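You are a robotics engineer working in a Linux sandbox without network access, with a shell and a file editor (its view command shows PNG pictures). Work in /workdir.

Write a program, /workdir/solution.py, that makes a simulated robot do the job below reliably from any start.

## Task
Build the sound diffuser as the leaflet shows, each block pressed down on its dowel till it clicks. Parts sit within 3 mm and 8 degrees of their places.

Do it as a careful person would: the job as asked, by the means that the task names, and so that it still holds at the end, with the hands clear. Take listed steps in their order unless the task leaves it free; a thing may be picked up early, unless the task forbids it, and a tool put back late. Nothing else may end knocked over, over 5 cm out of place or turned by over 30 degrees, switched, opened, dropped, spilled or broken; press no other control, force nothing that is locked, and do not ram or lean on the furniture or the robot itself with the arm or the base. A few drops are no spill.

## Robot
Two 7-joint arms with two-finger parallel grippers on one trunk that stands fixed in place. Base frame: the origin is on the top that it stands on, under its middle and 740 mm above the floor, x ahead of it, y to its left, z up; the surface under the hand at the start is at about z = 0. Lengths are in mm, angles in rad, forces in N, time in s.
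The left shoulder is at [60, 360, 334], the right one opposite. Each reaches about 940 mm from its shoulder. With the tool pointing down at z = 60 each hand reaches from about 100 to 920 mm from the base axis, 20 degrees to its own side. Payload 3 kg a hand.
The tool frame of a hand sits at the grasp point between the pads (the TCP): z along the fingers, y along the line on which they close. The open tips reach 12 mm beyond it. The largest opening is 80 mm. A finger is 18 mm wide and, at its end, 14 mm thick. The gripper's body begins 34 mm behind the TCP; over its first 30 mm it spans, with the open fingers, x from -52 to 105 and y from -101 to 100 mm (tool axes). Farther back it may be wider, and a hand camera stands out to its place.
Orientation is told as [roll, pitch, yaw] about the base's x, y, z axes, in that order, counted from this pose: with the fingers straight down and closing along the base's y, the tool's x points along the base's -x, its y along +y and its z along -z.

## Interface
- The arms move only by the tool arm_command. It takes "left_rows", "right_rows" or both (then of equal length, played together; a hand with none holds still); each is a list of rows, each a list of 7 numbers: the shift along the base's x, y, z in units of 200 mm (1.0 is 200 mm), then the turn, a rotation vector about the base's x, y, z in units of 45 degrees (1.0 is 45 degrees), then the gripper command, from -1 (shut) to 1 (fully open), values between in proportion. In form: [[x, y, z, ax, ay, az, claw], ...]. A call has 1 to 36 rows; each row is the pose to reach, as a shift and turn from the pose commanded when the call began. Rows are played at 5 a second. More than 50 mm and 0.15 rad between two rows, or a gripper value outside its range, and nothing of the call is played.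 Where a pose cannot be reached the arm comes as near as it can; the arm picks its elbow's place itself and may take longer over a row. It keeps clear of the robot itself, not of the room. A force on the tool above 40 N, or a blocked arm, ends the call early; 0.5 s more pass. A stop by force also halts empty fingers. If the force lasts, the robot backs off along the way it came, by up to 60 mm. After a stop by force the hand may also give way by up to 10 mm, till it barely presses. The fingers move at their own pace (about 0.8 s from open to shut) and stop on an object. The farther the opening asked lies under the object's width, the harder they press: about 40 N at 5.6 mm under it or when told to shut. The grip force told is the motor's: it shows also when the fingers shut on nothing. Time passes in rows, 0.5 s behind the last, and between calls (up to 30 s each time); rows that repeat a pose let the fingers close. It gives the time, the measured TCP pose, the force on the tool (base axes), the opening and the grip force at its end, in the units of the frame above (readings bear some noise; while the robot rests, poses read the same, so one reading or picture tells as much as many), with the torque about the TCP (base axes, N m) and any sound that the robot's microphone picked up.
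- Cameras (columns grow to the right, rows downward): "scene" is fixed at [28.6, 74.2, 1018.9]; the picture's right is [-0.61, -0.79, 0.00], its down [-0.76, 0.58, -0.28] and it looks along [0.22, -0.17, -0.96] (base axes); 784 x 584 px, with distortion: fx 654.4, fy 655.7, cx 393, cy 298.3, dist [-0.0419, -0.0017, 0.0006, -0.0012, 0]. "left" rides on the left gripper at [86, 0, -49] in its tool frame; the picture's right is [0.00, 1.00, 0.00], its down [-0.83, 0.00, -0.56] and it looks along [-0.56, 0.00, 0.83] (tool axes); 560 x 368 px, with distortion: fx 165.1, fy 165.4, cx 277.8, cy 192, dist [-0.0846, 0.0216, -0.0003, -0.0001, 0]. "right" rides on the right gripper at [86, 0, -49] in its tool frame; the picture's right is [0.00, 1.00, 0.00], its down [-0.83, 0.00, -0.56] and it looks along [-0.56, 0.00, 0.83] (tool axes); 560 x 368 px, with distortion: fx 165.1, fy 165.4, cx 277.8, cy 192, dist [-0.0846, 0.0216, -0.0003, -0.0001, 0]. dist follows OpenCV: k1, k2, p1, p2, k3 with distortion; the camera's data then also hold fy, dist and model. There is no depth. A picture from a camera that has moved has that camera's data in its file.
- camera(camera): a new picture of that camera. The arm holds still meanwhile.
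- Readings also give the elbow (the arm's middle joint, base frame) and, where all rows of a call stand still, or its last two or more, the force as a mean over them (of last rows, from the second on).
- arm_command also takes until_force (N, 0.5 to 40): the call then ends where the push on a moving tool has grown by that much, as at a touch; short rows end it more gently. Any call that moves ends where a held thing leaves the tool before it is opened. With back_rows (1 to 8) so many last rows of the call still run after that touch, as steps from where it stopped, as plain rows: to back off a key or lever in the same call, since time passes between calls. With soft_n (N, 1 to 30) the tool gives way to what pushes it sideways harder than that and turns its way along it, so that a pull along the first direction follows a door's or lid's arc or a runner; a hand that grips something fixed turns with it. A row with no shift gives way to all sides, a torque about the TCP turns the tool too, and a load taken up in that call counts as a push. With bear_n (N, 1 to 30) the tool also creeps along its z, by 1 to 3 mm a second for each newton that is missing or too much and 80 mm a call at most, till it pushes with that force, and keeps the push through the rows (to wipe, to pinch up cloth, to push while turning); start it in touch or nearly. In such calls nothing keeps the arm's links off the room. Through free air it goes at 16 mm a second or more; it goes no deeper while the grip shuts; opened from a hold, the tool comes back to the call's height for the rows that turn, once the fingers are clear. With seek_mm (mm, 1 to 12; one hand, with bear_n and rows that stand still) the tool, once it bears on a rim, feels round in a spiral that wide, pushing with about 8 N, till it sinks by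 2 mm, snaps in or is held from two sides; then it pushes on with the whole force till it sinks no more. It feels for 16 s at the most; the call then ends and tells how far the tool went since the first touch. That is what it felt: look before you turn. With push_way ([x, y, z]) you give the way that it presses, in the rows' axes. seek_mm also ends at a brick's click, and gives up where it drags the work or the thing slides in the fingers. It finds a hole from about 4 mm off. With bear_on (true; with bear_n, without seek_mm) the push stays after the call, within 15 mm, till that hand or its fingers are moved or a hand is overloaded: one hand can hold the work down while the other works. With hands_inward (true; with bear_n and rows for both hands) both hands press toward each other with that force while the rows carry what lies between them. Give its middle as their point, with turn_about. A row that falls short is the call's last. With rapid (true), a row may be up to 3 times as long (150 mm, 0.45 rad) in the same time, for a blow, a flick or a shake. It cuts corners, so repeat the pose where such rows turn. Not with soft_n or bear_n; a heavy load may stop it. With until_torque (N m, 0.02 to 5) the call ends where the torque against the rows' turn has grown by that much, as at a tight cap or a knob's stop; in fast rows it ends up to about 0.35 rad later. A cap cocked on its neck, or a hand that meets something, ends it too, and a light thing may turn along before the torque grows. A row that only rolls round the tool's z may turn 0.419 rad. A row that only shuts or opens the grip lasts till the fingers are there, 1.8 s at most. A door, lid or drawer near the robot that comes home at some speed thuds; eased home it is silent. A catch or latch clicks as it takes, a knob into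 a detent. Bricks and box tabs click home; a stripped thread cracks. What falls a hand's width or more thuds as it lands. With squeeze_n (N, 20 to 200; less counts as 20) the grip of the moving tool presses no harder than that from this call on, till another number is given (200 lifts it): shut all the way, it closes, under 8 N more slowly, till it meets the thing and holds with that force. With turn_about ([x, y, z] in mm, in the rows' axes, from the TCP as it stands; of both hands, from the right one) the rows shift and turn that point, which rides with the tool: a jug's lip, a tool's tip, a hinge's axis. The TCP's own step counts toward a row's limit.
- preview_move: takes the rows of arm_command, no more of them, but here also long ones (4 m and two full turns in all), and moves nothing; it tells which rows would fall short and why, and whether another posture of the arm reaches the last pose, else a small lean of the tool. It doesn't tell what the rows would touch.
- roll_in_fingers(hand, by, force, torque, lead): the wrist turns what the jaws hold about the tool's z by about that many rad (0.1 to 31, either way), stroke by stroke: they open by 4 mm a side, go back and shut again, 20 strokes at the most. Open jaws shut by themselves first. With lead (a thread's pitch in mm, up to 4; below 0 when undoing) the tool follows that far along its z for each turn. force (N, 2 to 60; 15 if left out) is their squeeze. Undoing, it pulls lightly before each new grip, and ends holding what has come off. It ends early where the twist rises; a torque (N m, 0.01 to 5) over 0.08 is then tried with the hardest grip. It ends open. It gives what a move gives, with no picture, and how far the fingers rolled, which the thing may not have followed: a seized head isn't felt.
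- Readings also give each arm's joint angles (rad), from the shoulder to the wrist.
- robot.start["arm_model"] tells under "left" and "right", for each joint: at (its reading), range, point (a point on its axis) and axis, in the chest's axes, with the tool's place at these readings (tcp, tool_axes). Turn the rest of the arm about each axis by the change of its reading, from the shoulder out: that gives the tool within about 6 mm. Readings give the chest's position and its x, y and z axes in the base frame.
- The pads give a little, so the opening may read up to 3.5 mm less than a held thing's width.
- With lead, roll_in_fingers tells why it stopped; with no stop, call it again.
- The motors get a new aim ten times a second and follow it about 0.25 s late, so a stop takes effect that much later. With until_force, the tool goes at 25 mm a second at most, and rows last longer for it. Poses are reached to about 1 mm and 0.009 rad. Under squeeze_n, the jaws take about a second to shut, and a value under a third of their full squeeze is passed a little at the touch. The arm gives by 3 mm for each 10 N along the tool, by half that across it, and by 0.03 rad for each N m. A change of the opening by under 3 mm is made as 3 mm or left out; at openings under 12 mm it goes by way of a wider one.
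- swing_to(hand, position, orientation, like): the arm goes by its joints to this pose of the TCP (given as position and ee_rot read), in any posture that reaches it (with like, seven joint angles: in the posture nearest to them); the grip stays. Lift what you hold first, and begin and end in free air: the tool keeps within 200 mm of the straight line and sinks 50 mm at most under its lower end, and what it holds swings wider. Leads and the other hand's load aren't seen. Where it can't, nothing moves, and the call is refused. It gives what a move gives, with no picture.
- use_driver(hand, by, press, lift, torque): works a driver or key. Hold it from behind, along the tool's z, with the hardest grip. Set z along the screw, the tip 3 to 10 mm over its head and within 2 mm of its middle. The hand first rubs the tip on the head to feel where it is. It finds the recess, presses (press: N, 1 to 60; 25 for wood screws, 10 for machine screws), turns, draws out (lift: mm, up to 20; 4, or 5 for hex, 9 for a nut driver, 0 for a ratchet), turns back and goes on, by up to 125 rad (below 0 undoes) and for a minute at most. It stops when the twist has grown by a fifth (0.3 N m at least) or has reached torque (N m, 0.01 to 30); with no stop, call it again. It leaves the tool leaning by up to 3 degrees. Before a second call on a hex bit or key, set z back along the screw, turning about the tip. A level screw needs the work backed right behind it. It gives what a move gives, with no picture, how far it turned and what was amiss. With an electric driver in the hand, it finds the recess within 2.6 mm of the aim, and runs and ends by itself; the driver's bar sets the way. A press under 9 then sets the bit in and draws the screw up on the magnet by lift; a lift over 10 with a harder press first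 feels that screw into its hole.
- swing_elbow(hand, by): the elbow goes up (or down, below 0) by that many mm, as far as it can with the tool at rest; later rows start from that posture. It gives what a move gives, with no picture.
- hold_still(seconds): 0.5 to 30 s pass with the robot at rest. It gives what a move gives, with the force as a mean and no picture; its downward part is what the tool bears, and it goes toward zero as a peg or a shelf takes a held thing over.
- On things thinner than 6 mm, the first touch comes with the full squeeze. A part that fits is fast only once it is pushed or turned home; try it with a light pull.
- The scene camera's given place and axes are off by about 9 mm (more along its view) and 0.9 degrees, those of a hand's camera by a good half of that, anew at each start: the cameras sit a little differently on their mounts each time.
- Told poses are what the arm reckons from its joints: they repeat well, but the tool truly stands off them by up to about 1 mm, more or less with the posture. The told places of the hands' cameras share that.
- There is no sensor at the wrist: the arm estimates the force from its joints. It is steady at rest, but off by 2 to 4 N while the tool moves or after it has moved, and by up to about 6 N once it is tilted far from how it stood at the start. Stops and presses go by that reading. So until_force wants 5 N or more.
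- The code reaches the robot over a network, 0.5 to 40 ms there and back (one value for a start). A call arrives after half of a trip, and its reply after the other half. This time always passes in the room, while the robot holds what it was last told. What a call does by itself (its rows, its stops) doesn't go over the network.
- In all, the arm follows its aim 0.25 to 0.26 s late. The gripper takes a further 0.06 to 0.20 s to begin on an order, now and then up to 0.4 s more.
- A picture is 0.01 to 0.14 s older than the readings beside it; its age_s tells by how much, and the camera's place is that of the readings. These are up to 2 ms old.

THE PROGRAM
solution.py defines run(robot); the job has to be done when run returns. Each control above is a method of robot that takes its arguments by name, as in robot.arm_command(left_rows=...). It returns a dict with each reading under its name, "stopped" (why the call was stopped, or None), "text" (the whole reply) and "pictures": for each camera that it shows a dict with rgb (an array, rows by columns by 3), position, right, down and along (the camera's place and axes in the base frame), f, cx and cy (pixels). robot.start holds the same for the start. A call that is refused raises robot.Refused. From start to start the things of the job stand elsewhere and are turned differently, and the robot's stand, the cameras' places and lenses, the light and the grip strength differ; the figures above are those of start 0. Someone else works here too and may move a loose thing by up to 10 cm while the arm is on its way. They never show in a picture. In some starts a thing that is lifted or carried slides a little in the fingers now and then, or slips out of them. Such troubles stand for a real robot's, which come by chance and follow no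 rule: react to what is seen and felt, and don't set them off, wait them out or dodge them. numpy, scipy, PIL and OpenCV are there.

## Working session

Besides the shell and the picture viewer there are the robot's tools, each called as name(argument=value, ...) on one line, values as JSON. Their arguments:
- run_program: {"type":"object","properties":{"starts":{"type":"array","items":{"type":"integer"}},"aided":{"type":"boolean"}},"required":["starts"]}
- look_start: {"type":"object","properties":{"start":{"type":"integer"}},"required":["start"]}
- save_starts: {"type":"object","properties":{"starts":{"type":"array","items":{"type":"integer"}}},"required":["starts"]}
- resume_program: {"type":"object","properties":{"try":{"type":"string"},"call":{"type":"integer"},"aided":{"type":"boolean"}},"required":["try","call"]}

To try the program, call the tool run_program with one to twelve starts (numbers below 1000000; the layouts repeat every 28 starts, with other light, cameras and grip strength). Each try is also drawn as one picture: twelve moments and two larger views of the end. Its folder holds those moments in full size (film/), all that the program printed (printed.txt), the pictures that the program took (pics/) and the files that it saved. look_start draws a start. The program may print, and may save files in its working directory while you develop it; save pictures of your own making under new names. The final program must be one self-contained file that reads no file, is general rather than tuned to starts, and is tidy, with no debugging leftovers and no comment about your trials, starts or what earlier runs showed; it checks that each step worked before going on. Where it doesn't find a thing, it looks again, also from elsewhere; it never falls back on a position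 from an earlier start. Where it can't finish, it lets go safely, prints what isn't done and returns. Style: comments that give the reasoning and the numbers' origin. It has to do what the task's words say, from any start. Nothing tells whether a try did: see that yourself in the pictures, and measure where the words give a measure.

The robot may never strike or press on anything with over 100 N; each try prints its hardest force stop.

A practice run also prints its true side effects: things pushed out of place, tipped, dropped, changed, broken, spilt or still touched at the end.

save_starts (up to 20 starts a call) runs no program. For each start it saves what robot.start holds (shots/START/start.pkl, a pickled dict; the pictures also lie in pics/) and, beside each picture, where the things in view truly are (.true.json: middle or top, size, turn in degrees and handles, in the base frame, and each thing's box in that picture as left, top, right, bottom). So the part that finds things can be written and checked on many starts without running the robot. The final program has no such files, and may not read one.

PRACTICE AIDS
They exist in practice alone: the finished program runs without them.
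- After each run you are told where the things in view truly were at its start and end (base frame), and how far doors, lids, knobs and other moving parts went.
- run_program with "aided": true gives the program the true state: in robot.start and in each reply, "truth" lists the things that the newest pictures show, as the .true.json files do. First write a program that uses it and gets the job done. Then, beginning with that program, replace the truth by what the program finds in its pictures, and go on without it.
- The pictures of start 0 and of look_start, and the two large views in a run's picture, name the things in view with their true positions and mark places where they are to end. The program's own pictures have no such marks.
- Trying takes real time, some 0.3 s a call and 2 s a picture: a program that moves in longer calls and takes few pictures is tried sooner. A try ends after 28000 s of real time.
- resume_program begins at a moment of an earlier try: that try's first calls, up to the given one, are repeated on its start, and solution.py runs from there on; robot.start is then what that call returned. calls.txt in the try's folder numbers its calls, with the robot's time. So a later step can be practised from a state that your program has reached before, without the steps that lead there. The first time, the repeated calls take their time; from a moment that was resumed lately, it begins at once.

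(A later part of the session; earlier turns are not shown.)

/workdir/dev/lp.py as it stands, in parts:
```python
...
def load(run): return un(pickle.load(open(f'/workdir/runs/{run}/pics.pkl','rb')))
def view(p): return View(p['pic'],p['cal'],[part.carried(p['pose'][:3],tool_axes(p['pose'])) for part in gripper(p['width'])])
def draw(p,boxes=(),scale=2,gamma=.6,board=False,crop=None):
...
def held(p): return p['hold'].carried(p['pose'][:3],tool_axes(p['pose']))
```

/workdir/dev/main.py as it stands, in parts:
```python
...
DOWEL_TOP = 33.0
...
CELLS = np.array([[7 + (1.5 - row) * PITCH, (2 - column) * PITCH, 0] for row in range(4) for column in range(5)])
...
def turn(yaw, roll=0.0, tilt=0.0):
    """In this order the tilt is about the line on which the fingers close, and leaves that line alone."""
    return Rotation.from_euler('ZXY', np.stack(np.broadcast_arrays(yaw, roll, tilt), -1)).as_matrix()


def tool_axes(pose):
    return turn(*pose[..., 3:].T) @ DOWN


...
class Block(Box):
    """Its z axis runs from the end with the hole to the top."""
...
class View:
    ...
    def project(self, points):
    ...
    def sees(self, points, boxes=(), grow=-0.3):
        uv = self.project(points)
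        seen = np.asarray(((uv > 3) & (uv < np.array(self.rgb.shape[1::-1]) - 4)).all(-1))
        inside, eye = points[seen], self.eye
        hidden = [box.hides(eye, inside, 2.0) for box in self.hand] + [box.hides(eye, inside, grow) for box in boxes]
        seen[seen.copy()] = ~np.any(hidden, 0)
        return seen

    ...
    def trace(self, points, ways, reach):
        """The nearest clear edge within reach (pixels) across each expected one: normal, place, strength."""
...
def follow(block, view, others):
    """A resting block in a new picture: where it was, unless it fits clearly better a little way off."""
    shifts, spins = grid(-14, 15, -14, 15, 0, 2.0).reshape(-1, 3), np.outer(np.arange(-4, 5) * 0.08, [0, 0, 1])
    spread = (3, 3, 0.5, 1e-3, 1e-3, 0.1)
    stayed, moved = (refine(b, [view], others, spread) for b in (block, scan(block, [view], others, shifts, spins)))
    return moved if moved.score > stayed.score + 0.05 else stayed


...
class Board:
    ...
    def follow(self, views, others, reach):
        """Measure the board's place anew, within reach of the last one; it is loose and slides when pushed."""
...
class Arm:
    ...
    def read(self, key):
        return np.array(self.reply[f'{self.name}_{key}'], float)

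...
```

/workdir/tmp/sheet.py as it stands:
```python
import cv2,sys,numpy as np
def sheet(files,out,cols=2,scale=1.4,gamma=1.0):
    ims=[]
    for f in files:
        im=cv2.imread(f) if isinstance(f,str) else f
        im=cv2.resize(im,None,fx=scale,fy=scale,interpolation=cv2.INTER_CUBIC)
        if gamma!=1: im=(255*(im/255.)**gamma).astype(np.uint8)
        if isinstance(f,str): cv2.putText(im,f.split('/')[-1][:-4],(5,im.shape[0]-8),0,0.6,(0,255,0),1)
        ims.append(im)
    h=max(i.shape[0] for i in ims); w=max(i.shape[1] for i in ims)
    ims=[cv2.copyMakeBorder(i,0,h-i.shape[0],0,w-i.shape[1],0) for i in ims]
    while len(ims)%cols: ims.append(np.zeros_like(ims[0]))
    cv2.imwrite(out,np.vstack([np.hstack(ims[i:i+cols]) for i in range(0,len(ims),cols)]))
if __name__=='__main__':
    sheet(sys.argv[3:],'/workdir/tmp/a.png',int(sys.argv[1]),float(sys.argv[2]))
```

View /workdir/tmp/a.png

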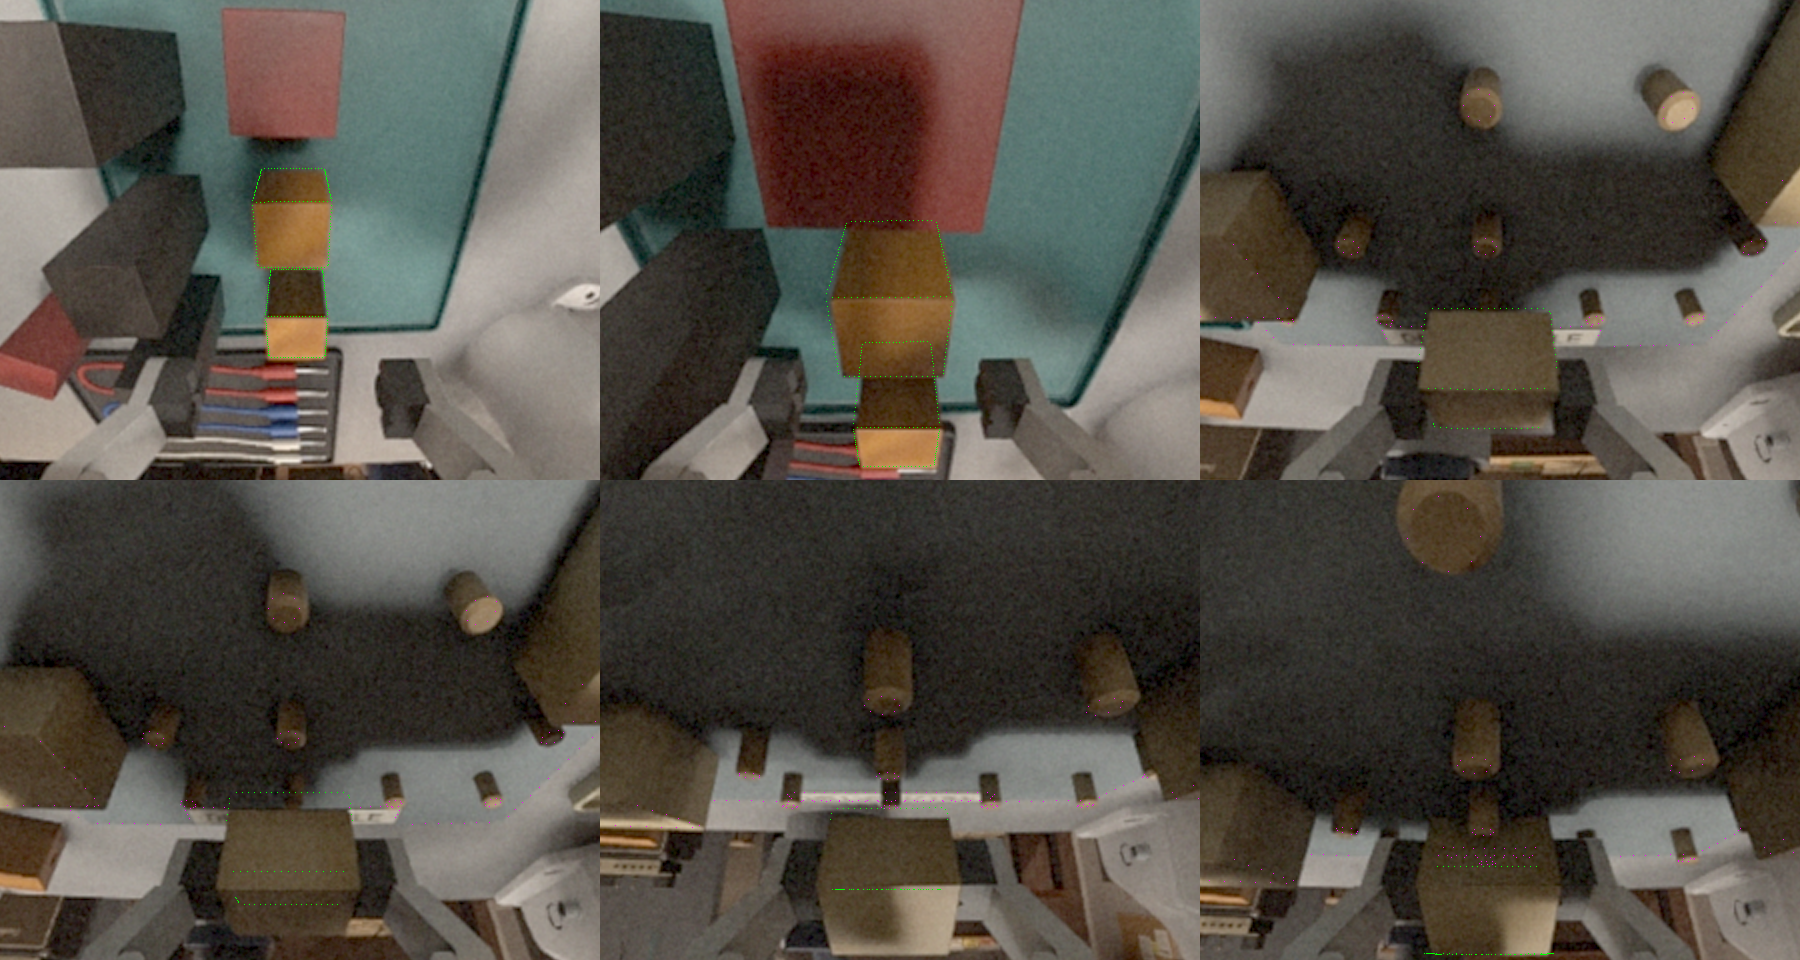

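```bash
cd /workdir/dev; cat > t1.py <<'E'
from lp import *
P=load('018_start2')
ims=[draw(P[i],[held(P[i])],2,crop=(130,100,430,340),board=True) for i in (24,25,26,27,28,35)]
sheet(ims,'/workdir/tmp/a.png',3,1)
for i in (24,25,27): 
    p=P[i]; print(p['hold'].centre)
    for t in p['truth']:
        if 'pale' in t['name'] and np.linalg.norm(t['centre']-p['pose'][:3])<50: print('true',(t['centre']-p['pose'][:3])@tool_axes(p['pose']),t)
E
python t1.py
```

```text
[-7.36 -0.   15.  ]
true [-5.31 -0.03 15.63] {'name': 'pale wooden block', 'centre': [235.0, 118.0, 146.0], 'size': [38.0, 38.0, 25.0], 'yaw': -179.0, 'tilt': 4, 'foot_top_z': [132.0, 160.0]}
[-11.39   0.     0.44]
true [-5.78 -0.02 16.11] {'name': 'pale wooden block', 'centre': [235.0, 118.0, 37.0], 'size': [38.0, 38.0, 25.0], 'yaw': -179.0, 'tilt': 1, 'foot_top_z': [24.0, 50.0]}
[-11.11   0.01   1.17]
true [-5.93 -0.02 15.33] {'name': 'pale wooden block', 'centre': [234.0, 114.0, 35.0], 'size': [38.0, 38.0, 25.0], 'yaw': 180.0, 'tilt': 1, 'foot_top_z': [22.0, 47.0]}
```

View /workdir/tmp/a.png

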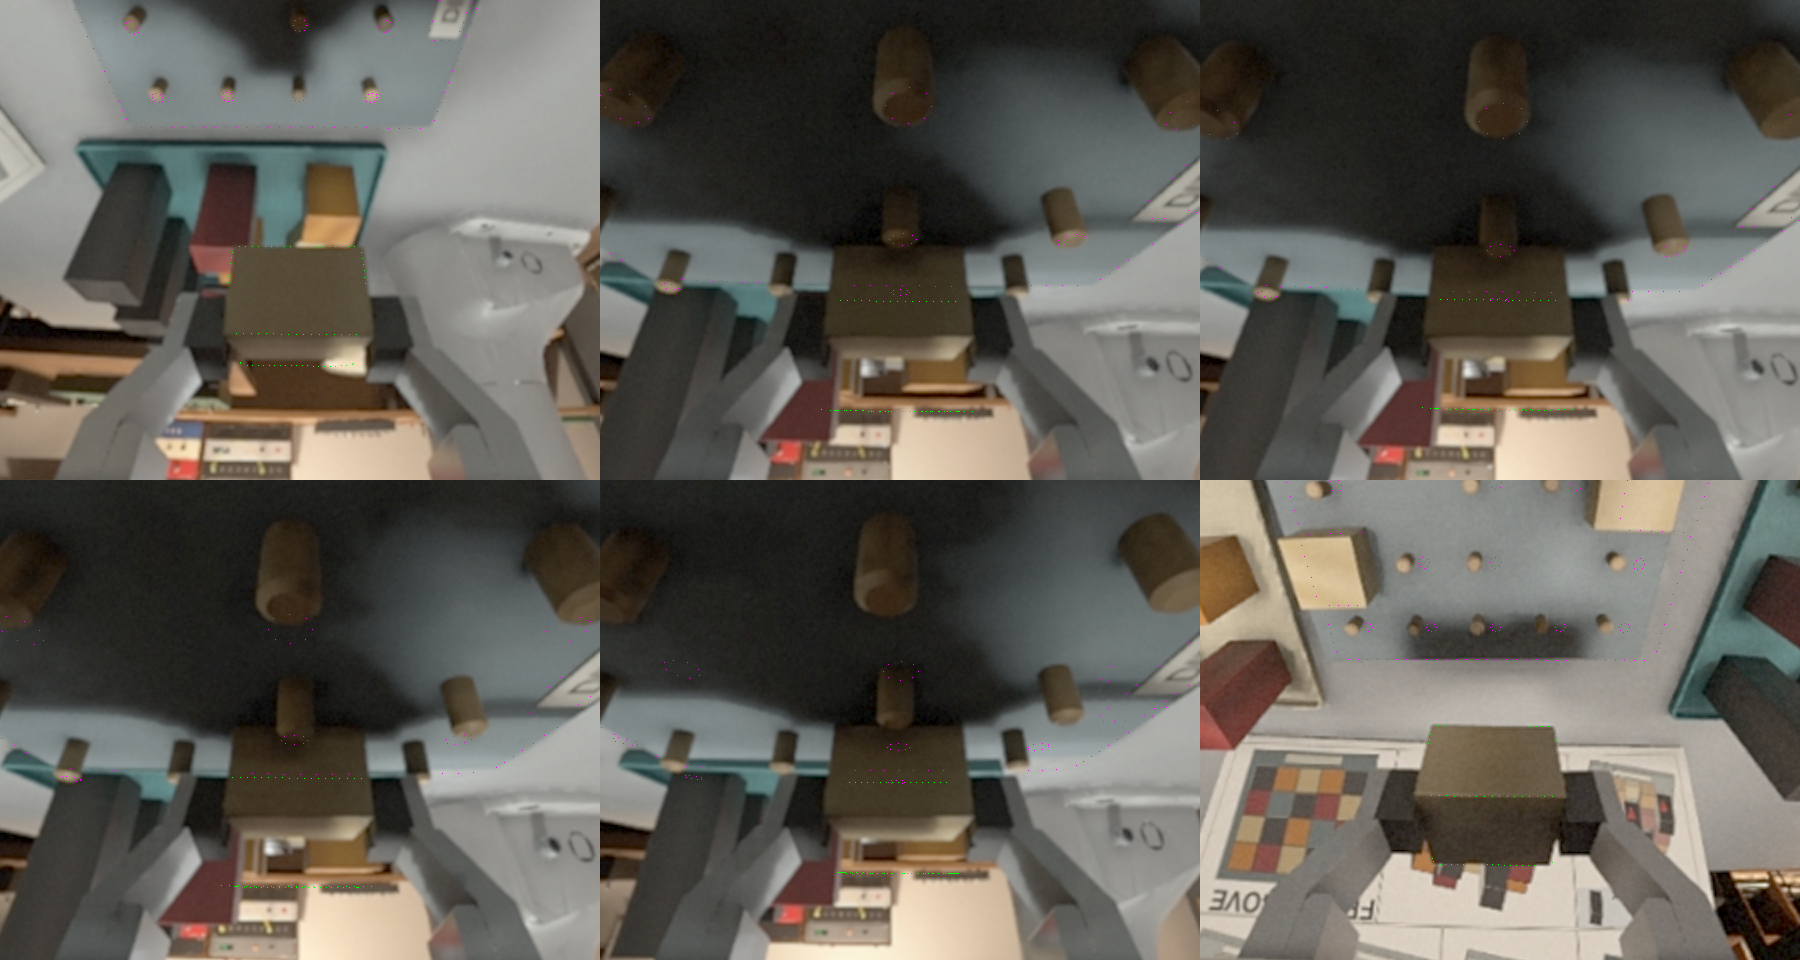

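```bash
cd /workdir/dev; cat > st.py <<'E'
import sys,re,numpy as np
def nums(s): return [float(x) for x in re.findall(r'-?\d+\.?\d*',s)]
for r in sys.argv[1:]:
    print('==',r)
    T=open(f'/workdir/runs/{r}/trace.txt').read().split('MOVE ')[1:]
    for m in T:
        L=m.split('\n'); h=L[0]
        cell=re.search(r'-> (\w+)',h).group(1); br=re.findall(r'\[([^\]]*)\]',h)
        g=nums(br[1]); b=nums(br[0])
        pushes=[]
        for l in L:
            k=re.search(r"'until_force': (\d+)",l)
            if k and int(k.group(1))>10: pushes.append(k.group(1)+('*' if 'snap' in l else ''))
            if 'seek_mm' in l: pushes.append('S'+('*' if 'snap' in l else ''))
        boards=[nums(l)[:3] for l in L if l.startswith('  board')]
        holds=[nums(l) for l in L if l.startswith('  hold')]
        bias=[re.findall(r'\[([^\]]*)\]',l)[0] for l in L if 'BIAS' in l]
        tr=[l[8:48] for l in L if l.startswith('TROUBLE')]
        d=np.array(boards[-1])-boards[0] if boards else None
        print(h.split()[0][0],h.split()[1].ljust(5),'(%4d,%4d)'%tuple(b[:2]),'t%3d'%round(g[5]*57.3),cell.rjust(4),' '.join('%.0f,%.0f/%.0f:%.2f'%(x[0],x[2],x[3],x[4]) for x in holds[:3]),'|',' '.join(pushes),'| board',np.round(d,1) if d is not None and cell!='None' else '',' '.join(bias[0].split()) if bias else '',tr or '')
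E
python st.py 018_start2 018_start17 018_start5
```

```text
== 018_start2
l pale  ( 209,-149) t  0    9 2,10/-0:0.77 2,10/0:0.86 | 12 16 S* | board [-0.   1.2  0. ] -1.78 0.28 -0.48 
r pale  (  43, 223) t-15   10 -11,0/20:0.61 -11,1/20:0.41 -11,1/20:0.46 | 12 12 16 S 12 16 S 12 16 S 12 16 S* | board [ -2.3 -10.4   1.7] 0.68 -0.25 -11.02 
l pale  ( 210,-224) t  0    2 -9,12/0:0.86 -9,12/0:0.83 |  | board [  1.1 -11.3   0.7]  ['the board is no longer where it was']
l pale  ( 114,-162) t  0   17 0,11/0:0.79 1,11/0:0.83 | 12 26* | board [ 0.7  0.8 -0.4] -1.04 0.42 0.54 
r red   ( 284, 220) t  0 None -1,32/-0:0.48 |  | board   
r pale  ( 219, 300) t  0    2 -2,13/-0:0.79 -2,13/-0:0.65 | 12 26* | board [-0.1 -0.8 -0.3] -0.17 -0.65 -0.4 
r honey ( 209, 221) t  0    0 -1,19/-0:0.79 -1,19/-0:0.68 | 12 26* | board [-0.5 -0.6 -0.1] -0.78 -0.66 -0.26 
l honey ( 209,-299) t  0    4  |  | board [0. 0. 0.]  ['a honey block is no longer where it was']
r honey ( 284, 296) t  0    7 -10,25/0:0.78 -9,25/0:0.79 | 12 26* | board [-0.5  0.1 -0.1] -0.85 0.08 -0.43 
r honey ( 284, 371) t  0   16 -9,22/3:0.78 -9,22/3:0.81 | 12 26* | board [ 0.1 -0.6  0.2] 0.42 -0.06 -0.1 
r honey ( 285,-149) t 15    4  |  | board [0. 0. 0.]  ['a honey block is no longer where it was']
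r honey ( 285,-149) t 15    4 -5,24/-15:0.83 -5,24/-15:0.75 | 12 26* | board [-0.1 -0.6 -0.1] -0.62 0.16 0.43 
l red   ( 285,-299) t  0 None 0,36/0:0.74 |  | board   
l honey ( 209,-300) t-15   18 14,14/15:0.77 14,14/15:0.79 | 12 26* | board [ 0.2  0.2 -0.1] -0.56 -0.26 -0.71 
l red   (  55,-162) t  0   14 0,30/0:0.87 -0,31/0:0.86 | 12 26* | board [ 0.1 -0.4 -0. ] -1.08 -0.05 -0.42 
l red   ( 464, 303) t  0    5 -1,31/0:0.82 -1,31/0:0.79 | 12 26* | board [-0.4  2.1 -0. ] 0.03 0.02 -0.19 
l red   ( 359,-150) t  0    3 -1,31/0:0.85 -0,31/0:0.86 | 12 26* | board [-0.3  0.6  0.2] -0.97 0.62 -0.17 
l red   ( 285,-224) t  0   11 0,31/0:0.77 0,30/-0:0.86 | 12 12* | board [-0.1 -0.1  0.2] -0.88 -0.32 -0.38 
l dark  ( 360, 220) t  0    1 1,43/0:0.77 1,43/0:0.84 | 12 12 26* | board [-0.8  0.   0.3] -0.97 -0.2 -0.39 
l dark  ( 360,-224) t  0    8 -0,43/-0:0.79 -0,43/0:0.75 | 12 12 26* | board [ 0.4 -0.2 -0.1] -1.09 -0.06 -0.27 
l dark  ( 360, 296) t 15   15 -10,43/-15:0.86 -10,42/-15:0.82 | 12 12 26* | board [-0.2  0.9 -0.4] -0.92 0.05 -0.02 
l dark  ( 361, 372) t 15   19 -10,41/-15:0.75 -10,42/-15:0.80 | 12 12 26* | board [-0.1 -0.4 -0.2] -0.54 -0.43 0.33 
l dark  ( 359,-300) t  0   12 -0,44/0:0.75 -0,44/0:0.81 | 12 12 26* | board [-0.1 -0.7  0.2] -1.11 -0.15 1.34 
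== 018_start17
l pale  ( 209,-250) t  0    9 2,11/1:0.87 2,10/1:0.85 | 12 16 S 26* | board [ 0.8 10.2  1.8] 0.54 0.18 1.44 
r pale  ( 225, 175) t  0   10 2,12/0:0.79 1,12/1:0.82 | 12 26* | board [-0.6 -1.4  0.3] -1.62 -0.29 -0.11 
r pale  ( 131, 236) t-15   17 -5,15/15:0.60 -9,18/17:0.58 -16,23/32:0.74 | 12 16 26 34 12 26 34 12 16 S | board [-2.4 -0.4  0.1]  ['the board is no longer where it was', 'a pale block found no flat place to stan', 'a pale block found no flat place to stan', 'the right hand stopped on its way (out o', 'the right hand stopped on its way (out o']
r pale  ( 414,-463) t-35 None  |  | board   ['a pale block is no longer where it was']
r pale  ( 466, 277) t  0    2 -0,14/-0:0.69 -0,15/1:0.80 | 12 26* | board [-0.1 -0.9 -0.3] -0.39 -0.72 0.7 
l red   ( 285,-324) t  0 None 1,36/0:0.71 |  | board   
l pale  ( 209,-325) t-15   17 3,10/15:0.71 3,10/15:0.81 | 12 26* | board [-2.7 -0.2  0.1] -0.87 -0.5 -0.6 
r honey ( 117, 136) t  0 None -1,14/0:0.81 |  | board   
r honey ( 115, 137) t-30 None -11,17/27:0.67 |  | board   
r honey ( 285, 194) t  0    0  |  | board [0. 0. 0.]  ['the hand met something on its way down t']
l honey ( 285,-249) t  0    4 0,18/0:0.89 0,18/0:0.87 | 12 26* | board [-0.8  0.9 -0.1] 0.91 0.56 -0.57 
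l honey (  64,-127) t  0   18 0,18/-0:0.82 1,18/-0:0.82 | 12 26* | board [-0.6  0.3  0. ] 0.17 0.1 -0.96 
r honey ( 285, 270) t  0    0 -9,24/0:0.74 -9,24/0:0.74 | 12* | board [-1.4 -1.   0.1] 0.01 -0.51 -0.35 
r honey ( 285, 194) t 15   16 -6,25/-15:0.82 -6,25/-15:0.92 | 12 26* | board [-0.2 -1.  -0. ] -0.76 0.11 1.27 
l red   ( 284,-400) t  0 None 0,30/0:0.76 |  | board   
r honey ( 209,-400) t 45 None -22,13/-45:0.78 |  | board   
r honey ( 117, 148) t  0    7 -0,18/0:0.82 0,18/0:0.72 | 12 16 26* | board [-0.7 -0.4 -0.1] -0.69 -0.4 -0.29 
r red   ( 360,-250) t  0    3 0,31/0:0.79 0,31/0:0.83 | 12 16 26* | board [-0.2 -0.1 -0.3] -0.86 -0.49 -0.04 
r red   ( 285, 119) t  0    5 0,32/0:0.83 -0,31/0:0.80 | 12 16 S 26* | board [-0.1  0.9  0.1] -0.22 -0.2 0.44 
r red   ( 463, 281) t  0   11 -0,30/0:0.77 -0,30/0:0.78 | 12 12 16 26* | board [-0.3 -0.9  0.1] -1.18 0.2 0.02 
l red   ( 499, 183) t  0   14 -0,32/0:0.85 -0,32/0:0.83 | 12 16* | board [0.8 0.6 0.1] -1.17 -0.62 -0.31 
l dark  ( 361, 196) t  0    1 -0,44/0:0.71 0,43/0:0.77 | 12 12 16* | board [-0.2  1.4  0.3] -0.57 0.05 -0.59 
l dark  ( 360, 270) t  0   15 -1,43/0:0.79 -0,43/0:0.76 | 12 12 16 S* | board [-0.4  1.7 -0.3] -2.13 -0.4 1.2 
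l dark  ( 360, 120) t  0   12 1,43/0:0.83 0,43/0:0.84 | 12 12 26* | board [-0.7  0.2 -0.1] -1.37 -0.13 -0.56 
l dark  ( 359,-325) t  0    8 0,43/0:0.72 0,43/0:0.66 | 12 12 26* | board [-0.6  0.4  0.2] -1.05 -0.32 -0.33 
l dark  ( 360,-400) t-15   19 11,41/15:0.80 11,41/15:0.81 | 12 16 S 26* | board [-1.   2.2 -1.1] -0.14 0.13 0.39 
== 018_start5
l pale  ( 212,-250) t  0    9 -0,12/0:0.69 2,11/1:0.82 | 12 16 26* | board [-1.   2.7  0.2] 0.44 0.7 0.78 
r pale  ( 214, 193) t  0   10 0,12/-0:0.80 1,12/-0:0.75 | 12 16 26* | board [-0.6 -1.   0. ] -1.19 -0.19 1.74 
r pale  ( 116, 188) t  0   17 -1,14/0:0.83 -1,14/0:0.73 | 12 16 26* | board [ 0.1 -0.2  0.1] -0.97 -0.46 -0.14 
l red   ( 288,-325) t  0 None 0,37/0:0.79 |  | board   
l red   ( 284,-401) t  0 None  |  | board   ['a red block moved between the fingers']
l pale  ( 213,-326) t-15    2  |  | board [-0.2 -0.4 -0.1]  ['a pale block is no longer where it was']
r dark  ( 361,-325) t 15 None -10,41/-15:0.79 |  | board   
l pale  ( 209,-325) t-15    2 -8,14/15:0.66 -2,8/10:0.59 -6,13/15:0.75 | 12 12 26* | board [-1.1  0.   0.4] 0.62 0.53 -0.56 
r honey ( 234, 103) t 15 None -3,12/-15:0.82 |  | board   
r honey ( 104, 146) t-30 None -14,20/29:0.82 |  | board   
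l honey ( 285,-250) t  0    4 1,18/-0:0.74 1,17/0:0.82 | 12 26* | board [-0.4  0.7  0.2] 0.57 0.58 -0.12 
l honey (  53,-129) t  0   18 1,19/-0:0.72 1,19/-0:0.78 | 12 26* | board [-1.  -0.1 -0.1] -0.34 0.02 -0.17 
r honey ( 289, 270) t  0    0 -10,24/0:0.83 -10,24/1:0.88 | 12 26* | board [-1.2 -0.4  0.2] -0.83 0.36 0.53 
r honey ( 290, 195) t 15   16 -6,25/-15:0.82 -6,25/-15:0.88 | 12 26* | board [ 0.6 -0.1  0. ] -0.45 -0.64 1.02 
l red   ( 285,-399) t  0 None  |  | board   ['a red block is no longer where it was']
r honey ( 209,-400) t 45 None -23,12/-45:0.72 |  | board   
r honey (  91, 123) t  0    7 1,19/-0:0.79 1,19/0:0.82 | 12 26* | board [ 0.4 -0.1 -0.2] 0.19 -0.03 -0.13 
r red   ( 359,-249) t  0    3 -1,32/0:0.80 -1,32/0:0.76 | 12* | board [ 0.2 -1.7 -0.7] -0.62 -0.12 -0.74 
r red   ( 290, 119) t  0    5 0,31/0:0.77 1,31/0:0.73 | 12 26* | board [ 0.8  0.7 -0.3] 0.07 0.01 -0.44 
r red   ( 487, 161) t  0   11 -1,38/0:0.78 -1,38/0:0.78 | 12 12* | board [ 0.8 -1.3  0.3] -0.94 -0.21 -0.7 
l red   ( 319,-343) t  0   14 -1,31/0:0.87 -1,31/0:0.85 | 12 26* | board [ 0.   0.2 -0.2] -1.35 -0.29 0.18 
l dark  ( 365, 195) t  0    1 0,43/0:0.77 1,43/0:0.79 | 12 12 26* | board [-0.2 -0.1  0.1] -1.14 0.64 0.18 
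l dark  ( 365, 270) t  0   15 -1,42/0:0.78 -1,43/-0:0.78 | 12 12 26* | board [-0.1  1.7 -0.4] -1.39 -0.22 0.27 
l dark  ( 365, 120) t  0   12 -1,44/-0:0.82 -1,44/-0:0.86 | 12 12 26* | board [ 0.   1.4 -0.4] -1.24 -0.25 1.24 
l dark  ( 466, 269) t  0    8 -1,43/0:0.78 -2,43/-0:0.78 -2,43/0:0.66 | 12 12 12 12 26* | board [-0.1  0.3 -0.2] -1.26 0.22 1.01 
l dark  ( 359,-400) t-15   19 10,44/15:0.69 10,44/15:0.79 | 12 12 26* | board [ 1.1 -0.2 -0.2] -1.21 -0.41 0.87 
```

```bash
cd /workdir/runs; f(){ sed -n "$2,$3p" $1/trace.txt | grep -v "^ *[0-9.]* [lr] " | cut -c1-200; echo; }; f 018_start2 304 316; f 018_start2 396 408;  sed -n 166,181p 018_start5/trace.txt | cut -c1-220; f 018_start5 192 205; f 018_start5 504 516; cat 018_start5/*.txt | grep -i "side eff\|moved\|someone" | head
```

```text
MOVE left honey [ 209.98 -299.74   26.57] [ 218.98 -299.66   45.47   -3.13    0.     -0.  ] 54.0 -> 4 [322.95 -59.2   63.9   -3.11   0.     0.  ] cost 4.3 cpu 87
   pic 68 pick
  follow honey [ 208.37 -299.13   26.74] d [-1.62  0.61  0.17] score 0.83 sure 3.3
   pic 69 pick
  follow honey [ 206.8  -298.81   26.82] d [-1.57  0.32  0.08] score 0.46 sure 3.3
   pic 70 pick
  follow honey [ 201.15 -298.13   26.81] d [-5.65  0.67 -0.  ] score 0.48 sure 3.3
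TROUBLE a honey block is no longer where it was

MOVE right honey [ 285.02 -149.22   26.48] [ 284.97 -148.47   51.28    1.64   -0.      0.26] 46.0 -> 4 [313.9  -59.45  69.8    1.6    0.     0.26] cost 9.1 cpu 103
   pic 89 pick
  follow honey [ 285.14 -148.56   26.48] d [0.12 0.66 0.  ] score 0.79 sure 3.5
   pic 90 pick
  follow honey [ 284.71 -148.53   26.58] d [-0.44  0.04  0.1 ] score 0.44 sure 3.5
   pic 91 pick
  follow honey [ 284.24 -147.77   26.67] d [-0.46  0.75  0.09] score 0.28 sure 3.5
TROUBLE a honey block is no longer where it was

  follow red [488.78 160.72  37.01] d [ 0.74  0.83 -0.11] score 0.83 sure 3.3
   swing right [-0.18 -0.4  -1.39  1.92  0.    1.3   0.  ] [-0.19 -0.39 -1.39  1.93  0.01  1.29 -0.01] None
MOVE left red [ 284.77 -401.04   40.05] [ 284.77 -401.04   71.45   -3.18    0.     -0.  ] 54.0 -> None [464.   268.    68.9   -3.14   0.     0.  ] cost 3.2 cpu 49
    285.9 l 17 [ 284.77 -401.04  147.     -3.18    0.     -0.  ]  err [ 0.33  0.34 -0.   -0.18] F [-0.1 -0.4  1.8] w 54.4  
   pic 40 pick
  follow red [ 283.28 -401.8    40.11] d [-1.5  -0.75  0.06] score 0.71 sure 1.6
    286.8 l 1 [ 283.28 -401.8   147.     -3.13   -0.     -0.  ]  err [ 0.52  0.3   0.3  -0.18] F [-0.4 -1.6  1.1] w 54.4  
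    289.4 l 10 [ 283.28 -401.8    99.61   -3.13   -0.     -0.  ] {'until_force': 10} err [-0.08  0.7   0.09 -0.24] F [-0.6 -1.2  2.6] w 54.4  
   pic 41 pick
  follow red [ 282.84 -401.23   40.37] d [-0.44  0.56  0.26] score 0.68 sure 1.6
    290.2 l 1 [ 282.84 -401.23   99.61   -3.14   -0.     -0.  ]  err [ 0.46  0.13  0.29 -0.21] F [ 0.2 -1.3  2.4] w 54.4  
    292.0 l 6 [ 282.84 -401.23   71.77   -3.14   -0.     -0.  ] {'until_force': 10} err [-0.24  0.23 -0.37 -0.21] F [ 0.7 -0.6  2.4] w 54.4  
   pic 42 pick
  follow red [ 278.73 -400.8    40.38] d [-4.11  0.43  0.  ] score 0.49 sure 1.6
TROUBLE a red block moved between the fingers
    293.1 l 2 [ 282.84 -401.23  147.     -3.14   -0.     -0.  ]  err [-0.34  0.93 -0.2  -0.21] F [0.  0.  0.1] w 54.4  
   swing right [ 0.22 -0.4  -1.79  1.76  0.    1.3   0.  ] [ 0.22 -0.4  -1.79  1.76 -0.    1.3   0.  ] None
MOVE left pale [ 213.2  -326.71   14.38] [ 204.95 -327.     26.68   -3.11    0.     -0.26] 54.0 -> 2 [317.94 -58.67  44.8   -3.12   0.    -0.26] cost 8.5 cpu 60
   pic 47 pick
  follow pale [ 208.81 -325.14   14.35] d [-4.39  1.57 -0.04] score 0.62 sure 3.0
   pic 48 pick
  follow pale [ 206.89 -326.58   14.5 ] d [-1.92 -1.43  0.15] score 0.35 sure 3.0
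   pic 49 pick
  follow pale [ 200.11 -328.54   14.66] d [-6.79 -1.96  0.17] score 0.39 sure 3.0
TROUBLE a pale block is no longer where it was

  seated 16 True 0.69
   swing right [-0.18 -0.4  -1.4   1.92  0.    1.3   0.  ] [-0.19 -0.37 -1.4   1.92  0.02  1.3  -0.02] None
   swing left [-0.51 -0.46  0.    2.36 -0.    1.24 -0.01] [-0.52 -0.46  0.01  2.36  0.    1.24 -0.01] None
MOVE left red [ 285.1  -399.79   41.13] [ 285.1  -399.79   72.53   -0.01   -0.      0.  ] 54.0 -> None [548.  316.   68.9  -0.    0.   -0. ] cost 3.7 cpu 138
   pic 118 pick
  follow red [ 286.29 -399.71   41.1 ] d [ 1.19  0.08 -0.04] score 0.83 sure 2.5
   pic 119 pick
  follow red [ 300.12 -394.84   41.06] d [13.83  4.87 -0.04] score 0.28 sure 2.5
TROUBLE a red block is no longer where it was

a red block moved between the fingers; looking again
TROUBLE a red block moved between the fingers
```

```bash
cd /workdir/dev; cat > t1.py <<'E'
from lp import *
ims=[]
def tb(p,kind):
    out=[]
    for t in p['truth']:
        if kind in t['name'] and 'block' in t['name'] and np.linalg.norm((t['centre']-p['pose'][:3])[:2])<120:
            print(t['centre'],t['yaw'],t.get('tilt')); out.append(Block(kind,t['centre'],turn(np.radians(t['yaw']))))
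    return out
for r,ids,k in (('018_start2',(69,70,91),'honey'),('018_start5',(42,118,119),'red'),('018_start5',(47,48,49),'pale')):
    P=load(r)
    for i in ids:
        print(r,i); ims.append(draw(P[i],tb(P[i],k),2,crop=(130,100,430,300)))
sheet(ims,'/workdir/tmp/a.png',3,1)
E
python t1.py
```

```text
018_start2 69
[210.0, -300.0, 29.0] -89.0 0
018_start2 70
[210.0, -300.0, 29.0] -89.0 0
018_start2 91
[285.0, -150.0, 29.0] -86.0 0
018_start5 42
[285.0, -400.0, 42.0] -89.0 0
018_start5 118
[293.0, -387.0, 42.0] -88.0 0
018_start5 119
[319.0, -344.0, 42.0] -83.0 0
018_start5 47
[210.0, -325.0, 17.0] -88.0 0
018_start5 48
[210.0, -325.0, 17.0] -88.0 0
018_start5 49
[210.0, -325.0, 17.0] -88.0 0
```

View /workdir/tmp/a.png

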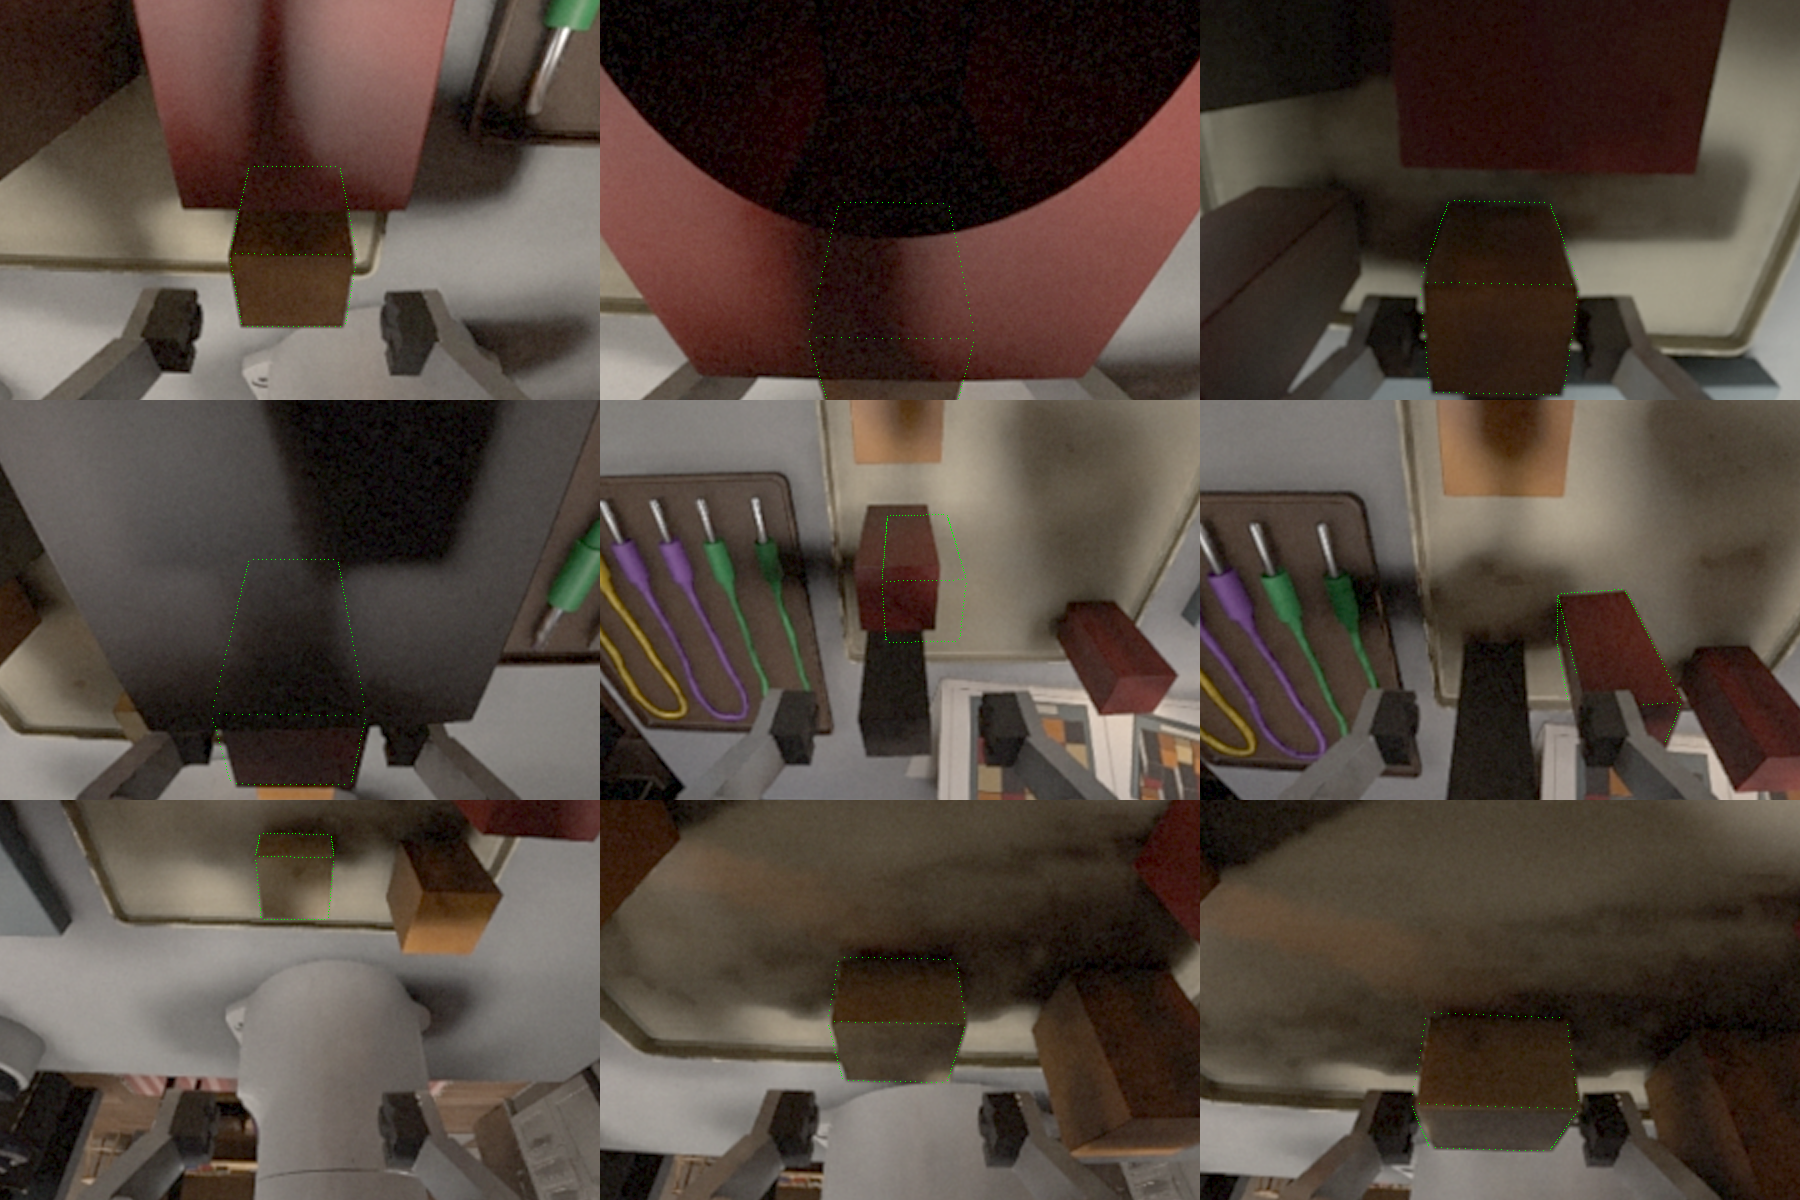

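```bash
cd /workdir/dev; cat > t1.py <<'E'
from lp import *
P=load('018_start17')
ims=[]
for i in (35,32,18):
    p=P[i]; v=view(p); b=p['board']; b.follow([v],[],6) if i!=35 else None
    D=CELLS@turn(b.place[2]).T+[*b.place[:2],DOWEL_TOP]
    order=np.argsort(np.linalg.norm(D-v.eye,axis=1)); n=0
    for k in order:
        if b.design[k] and v.sees(D[k:k+1])[0] and k not in b.seated:
            u,w=v.project(D[k]).astype(int); 
            if u<30 or w<40 or u>530: continue
            ims.append(draw(p,[],10,gamma=.45,crop=(u-20,w-26,u+20,w+14),board=True)); n+=1
            if n==4: break
sheet(ims,'/workdir/tmp/a.png',4,1)
E
python t1.py
```

```text
(no output)
```

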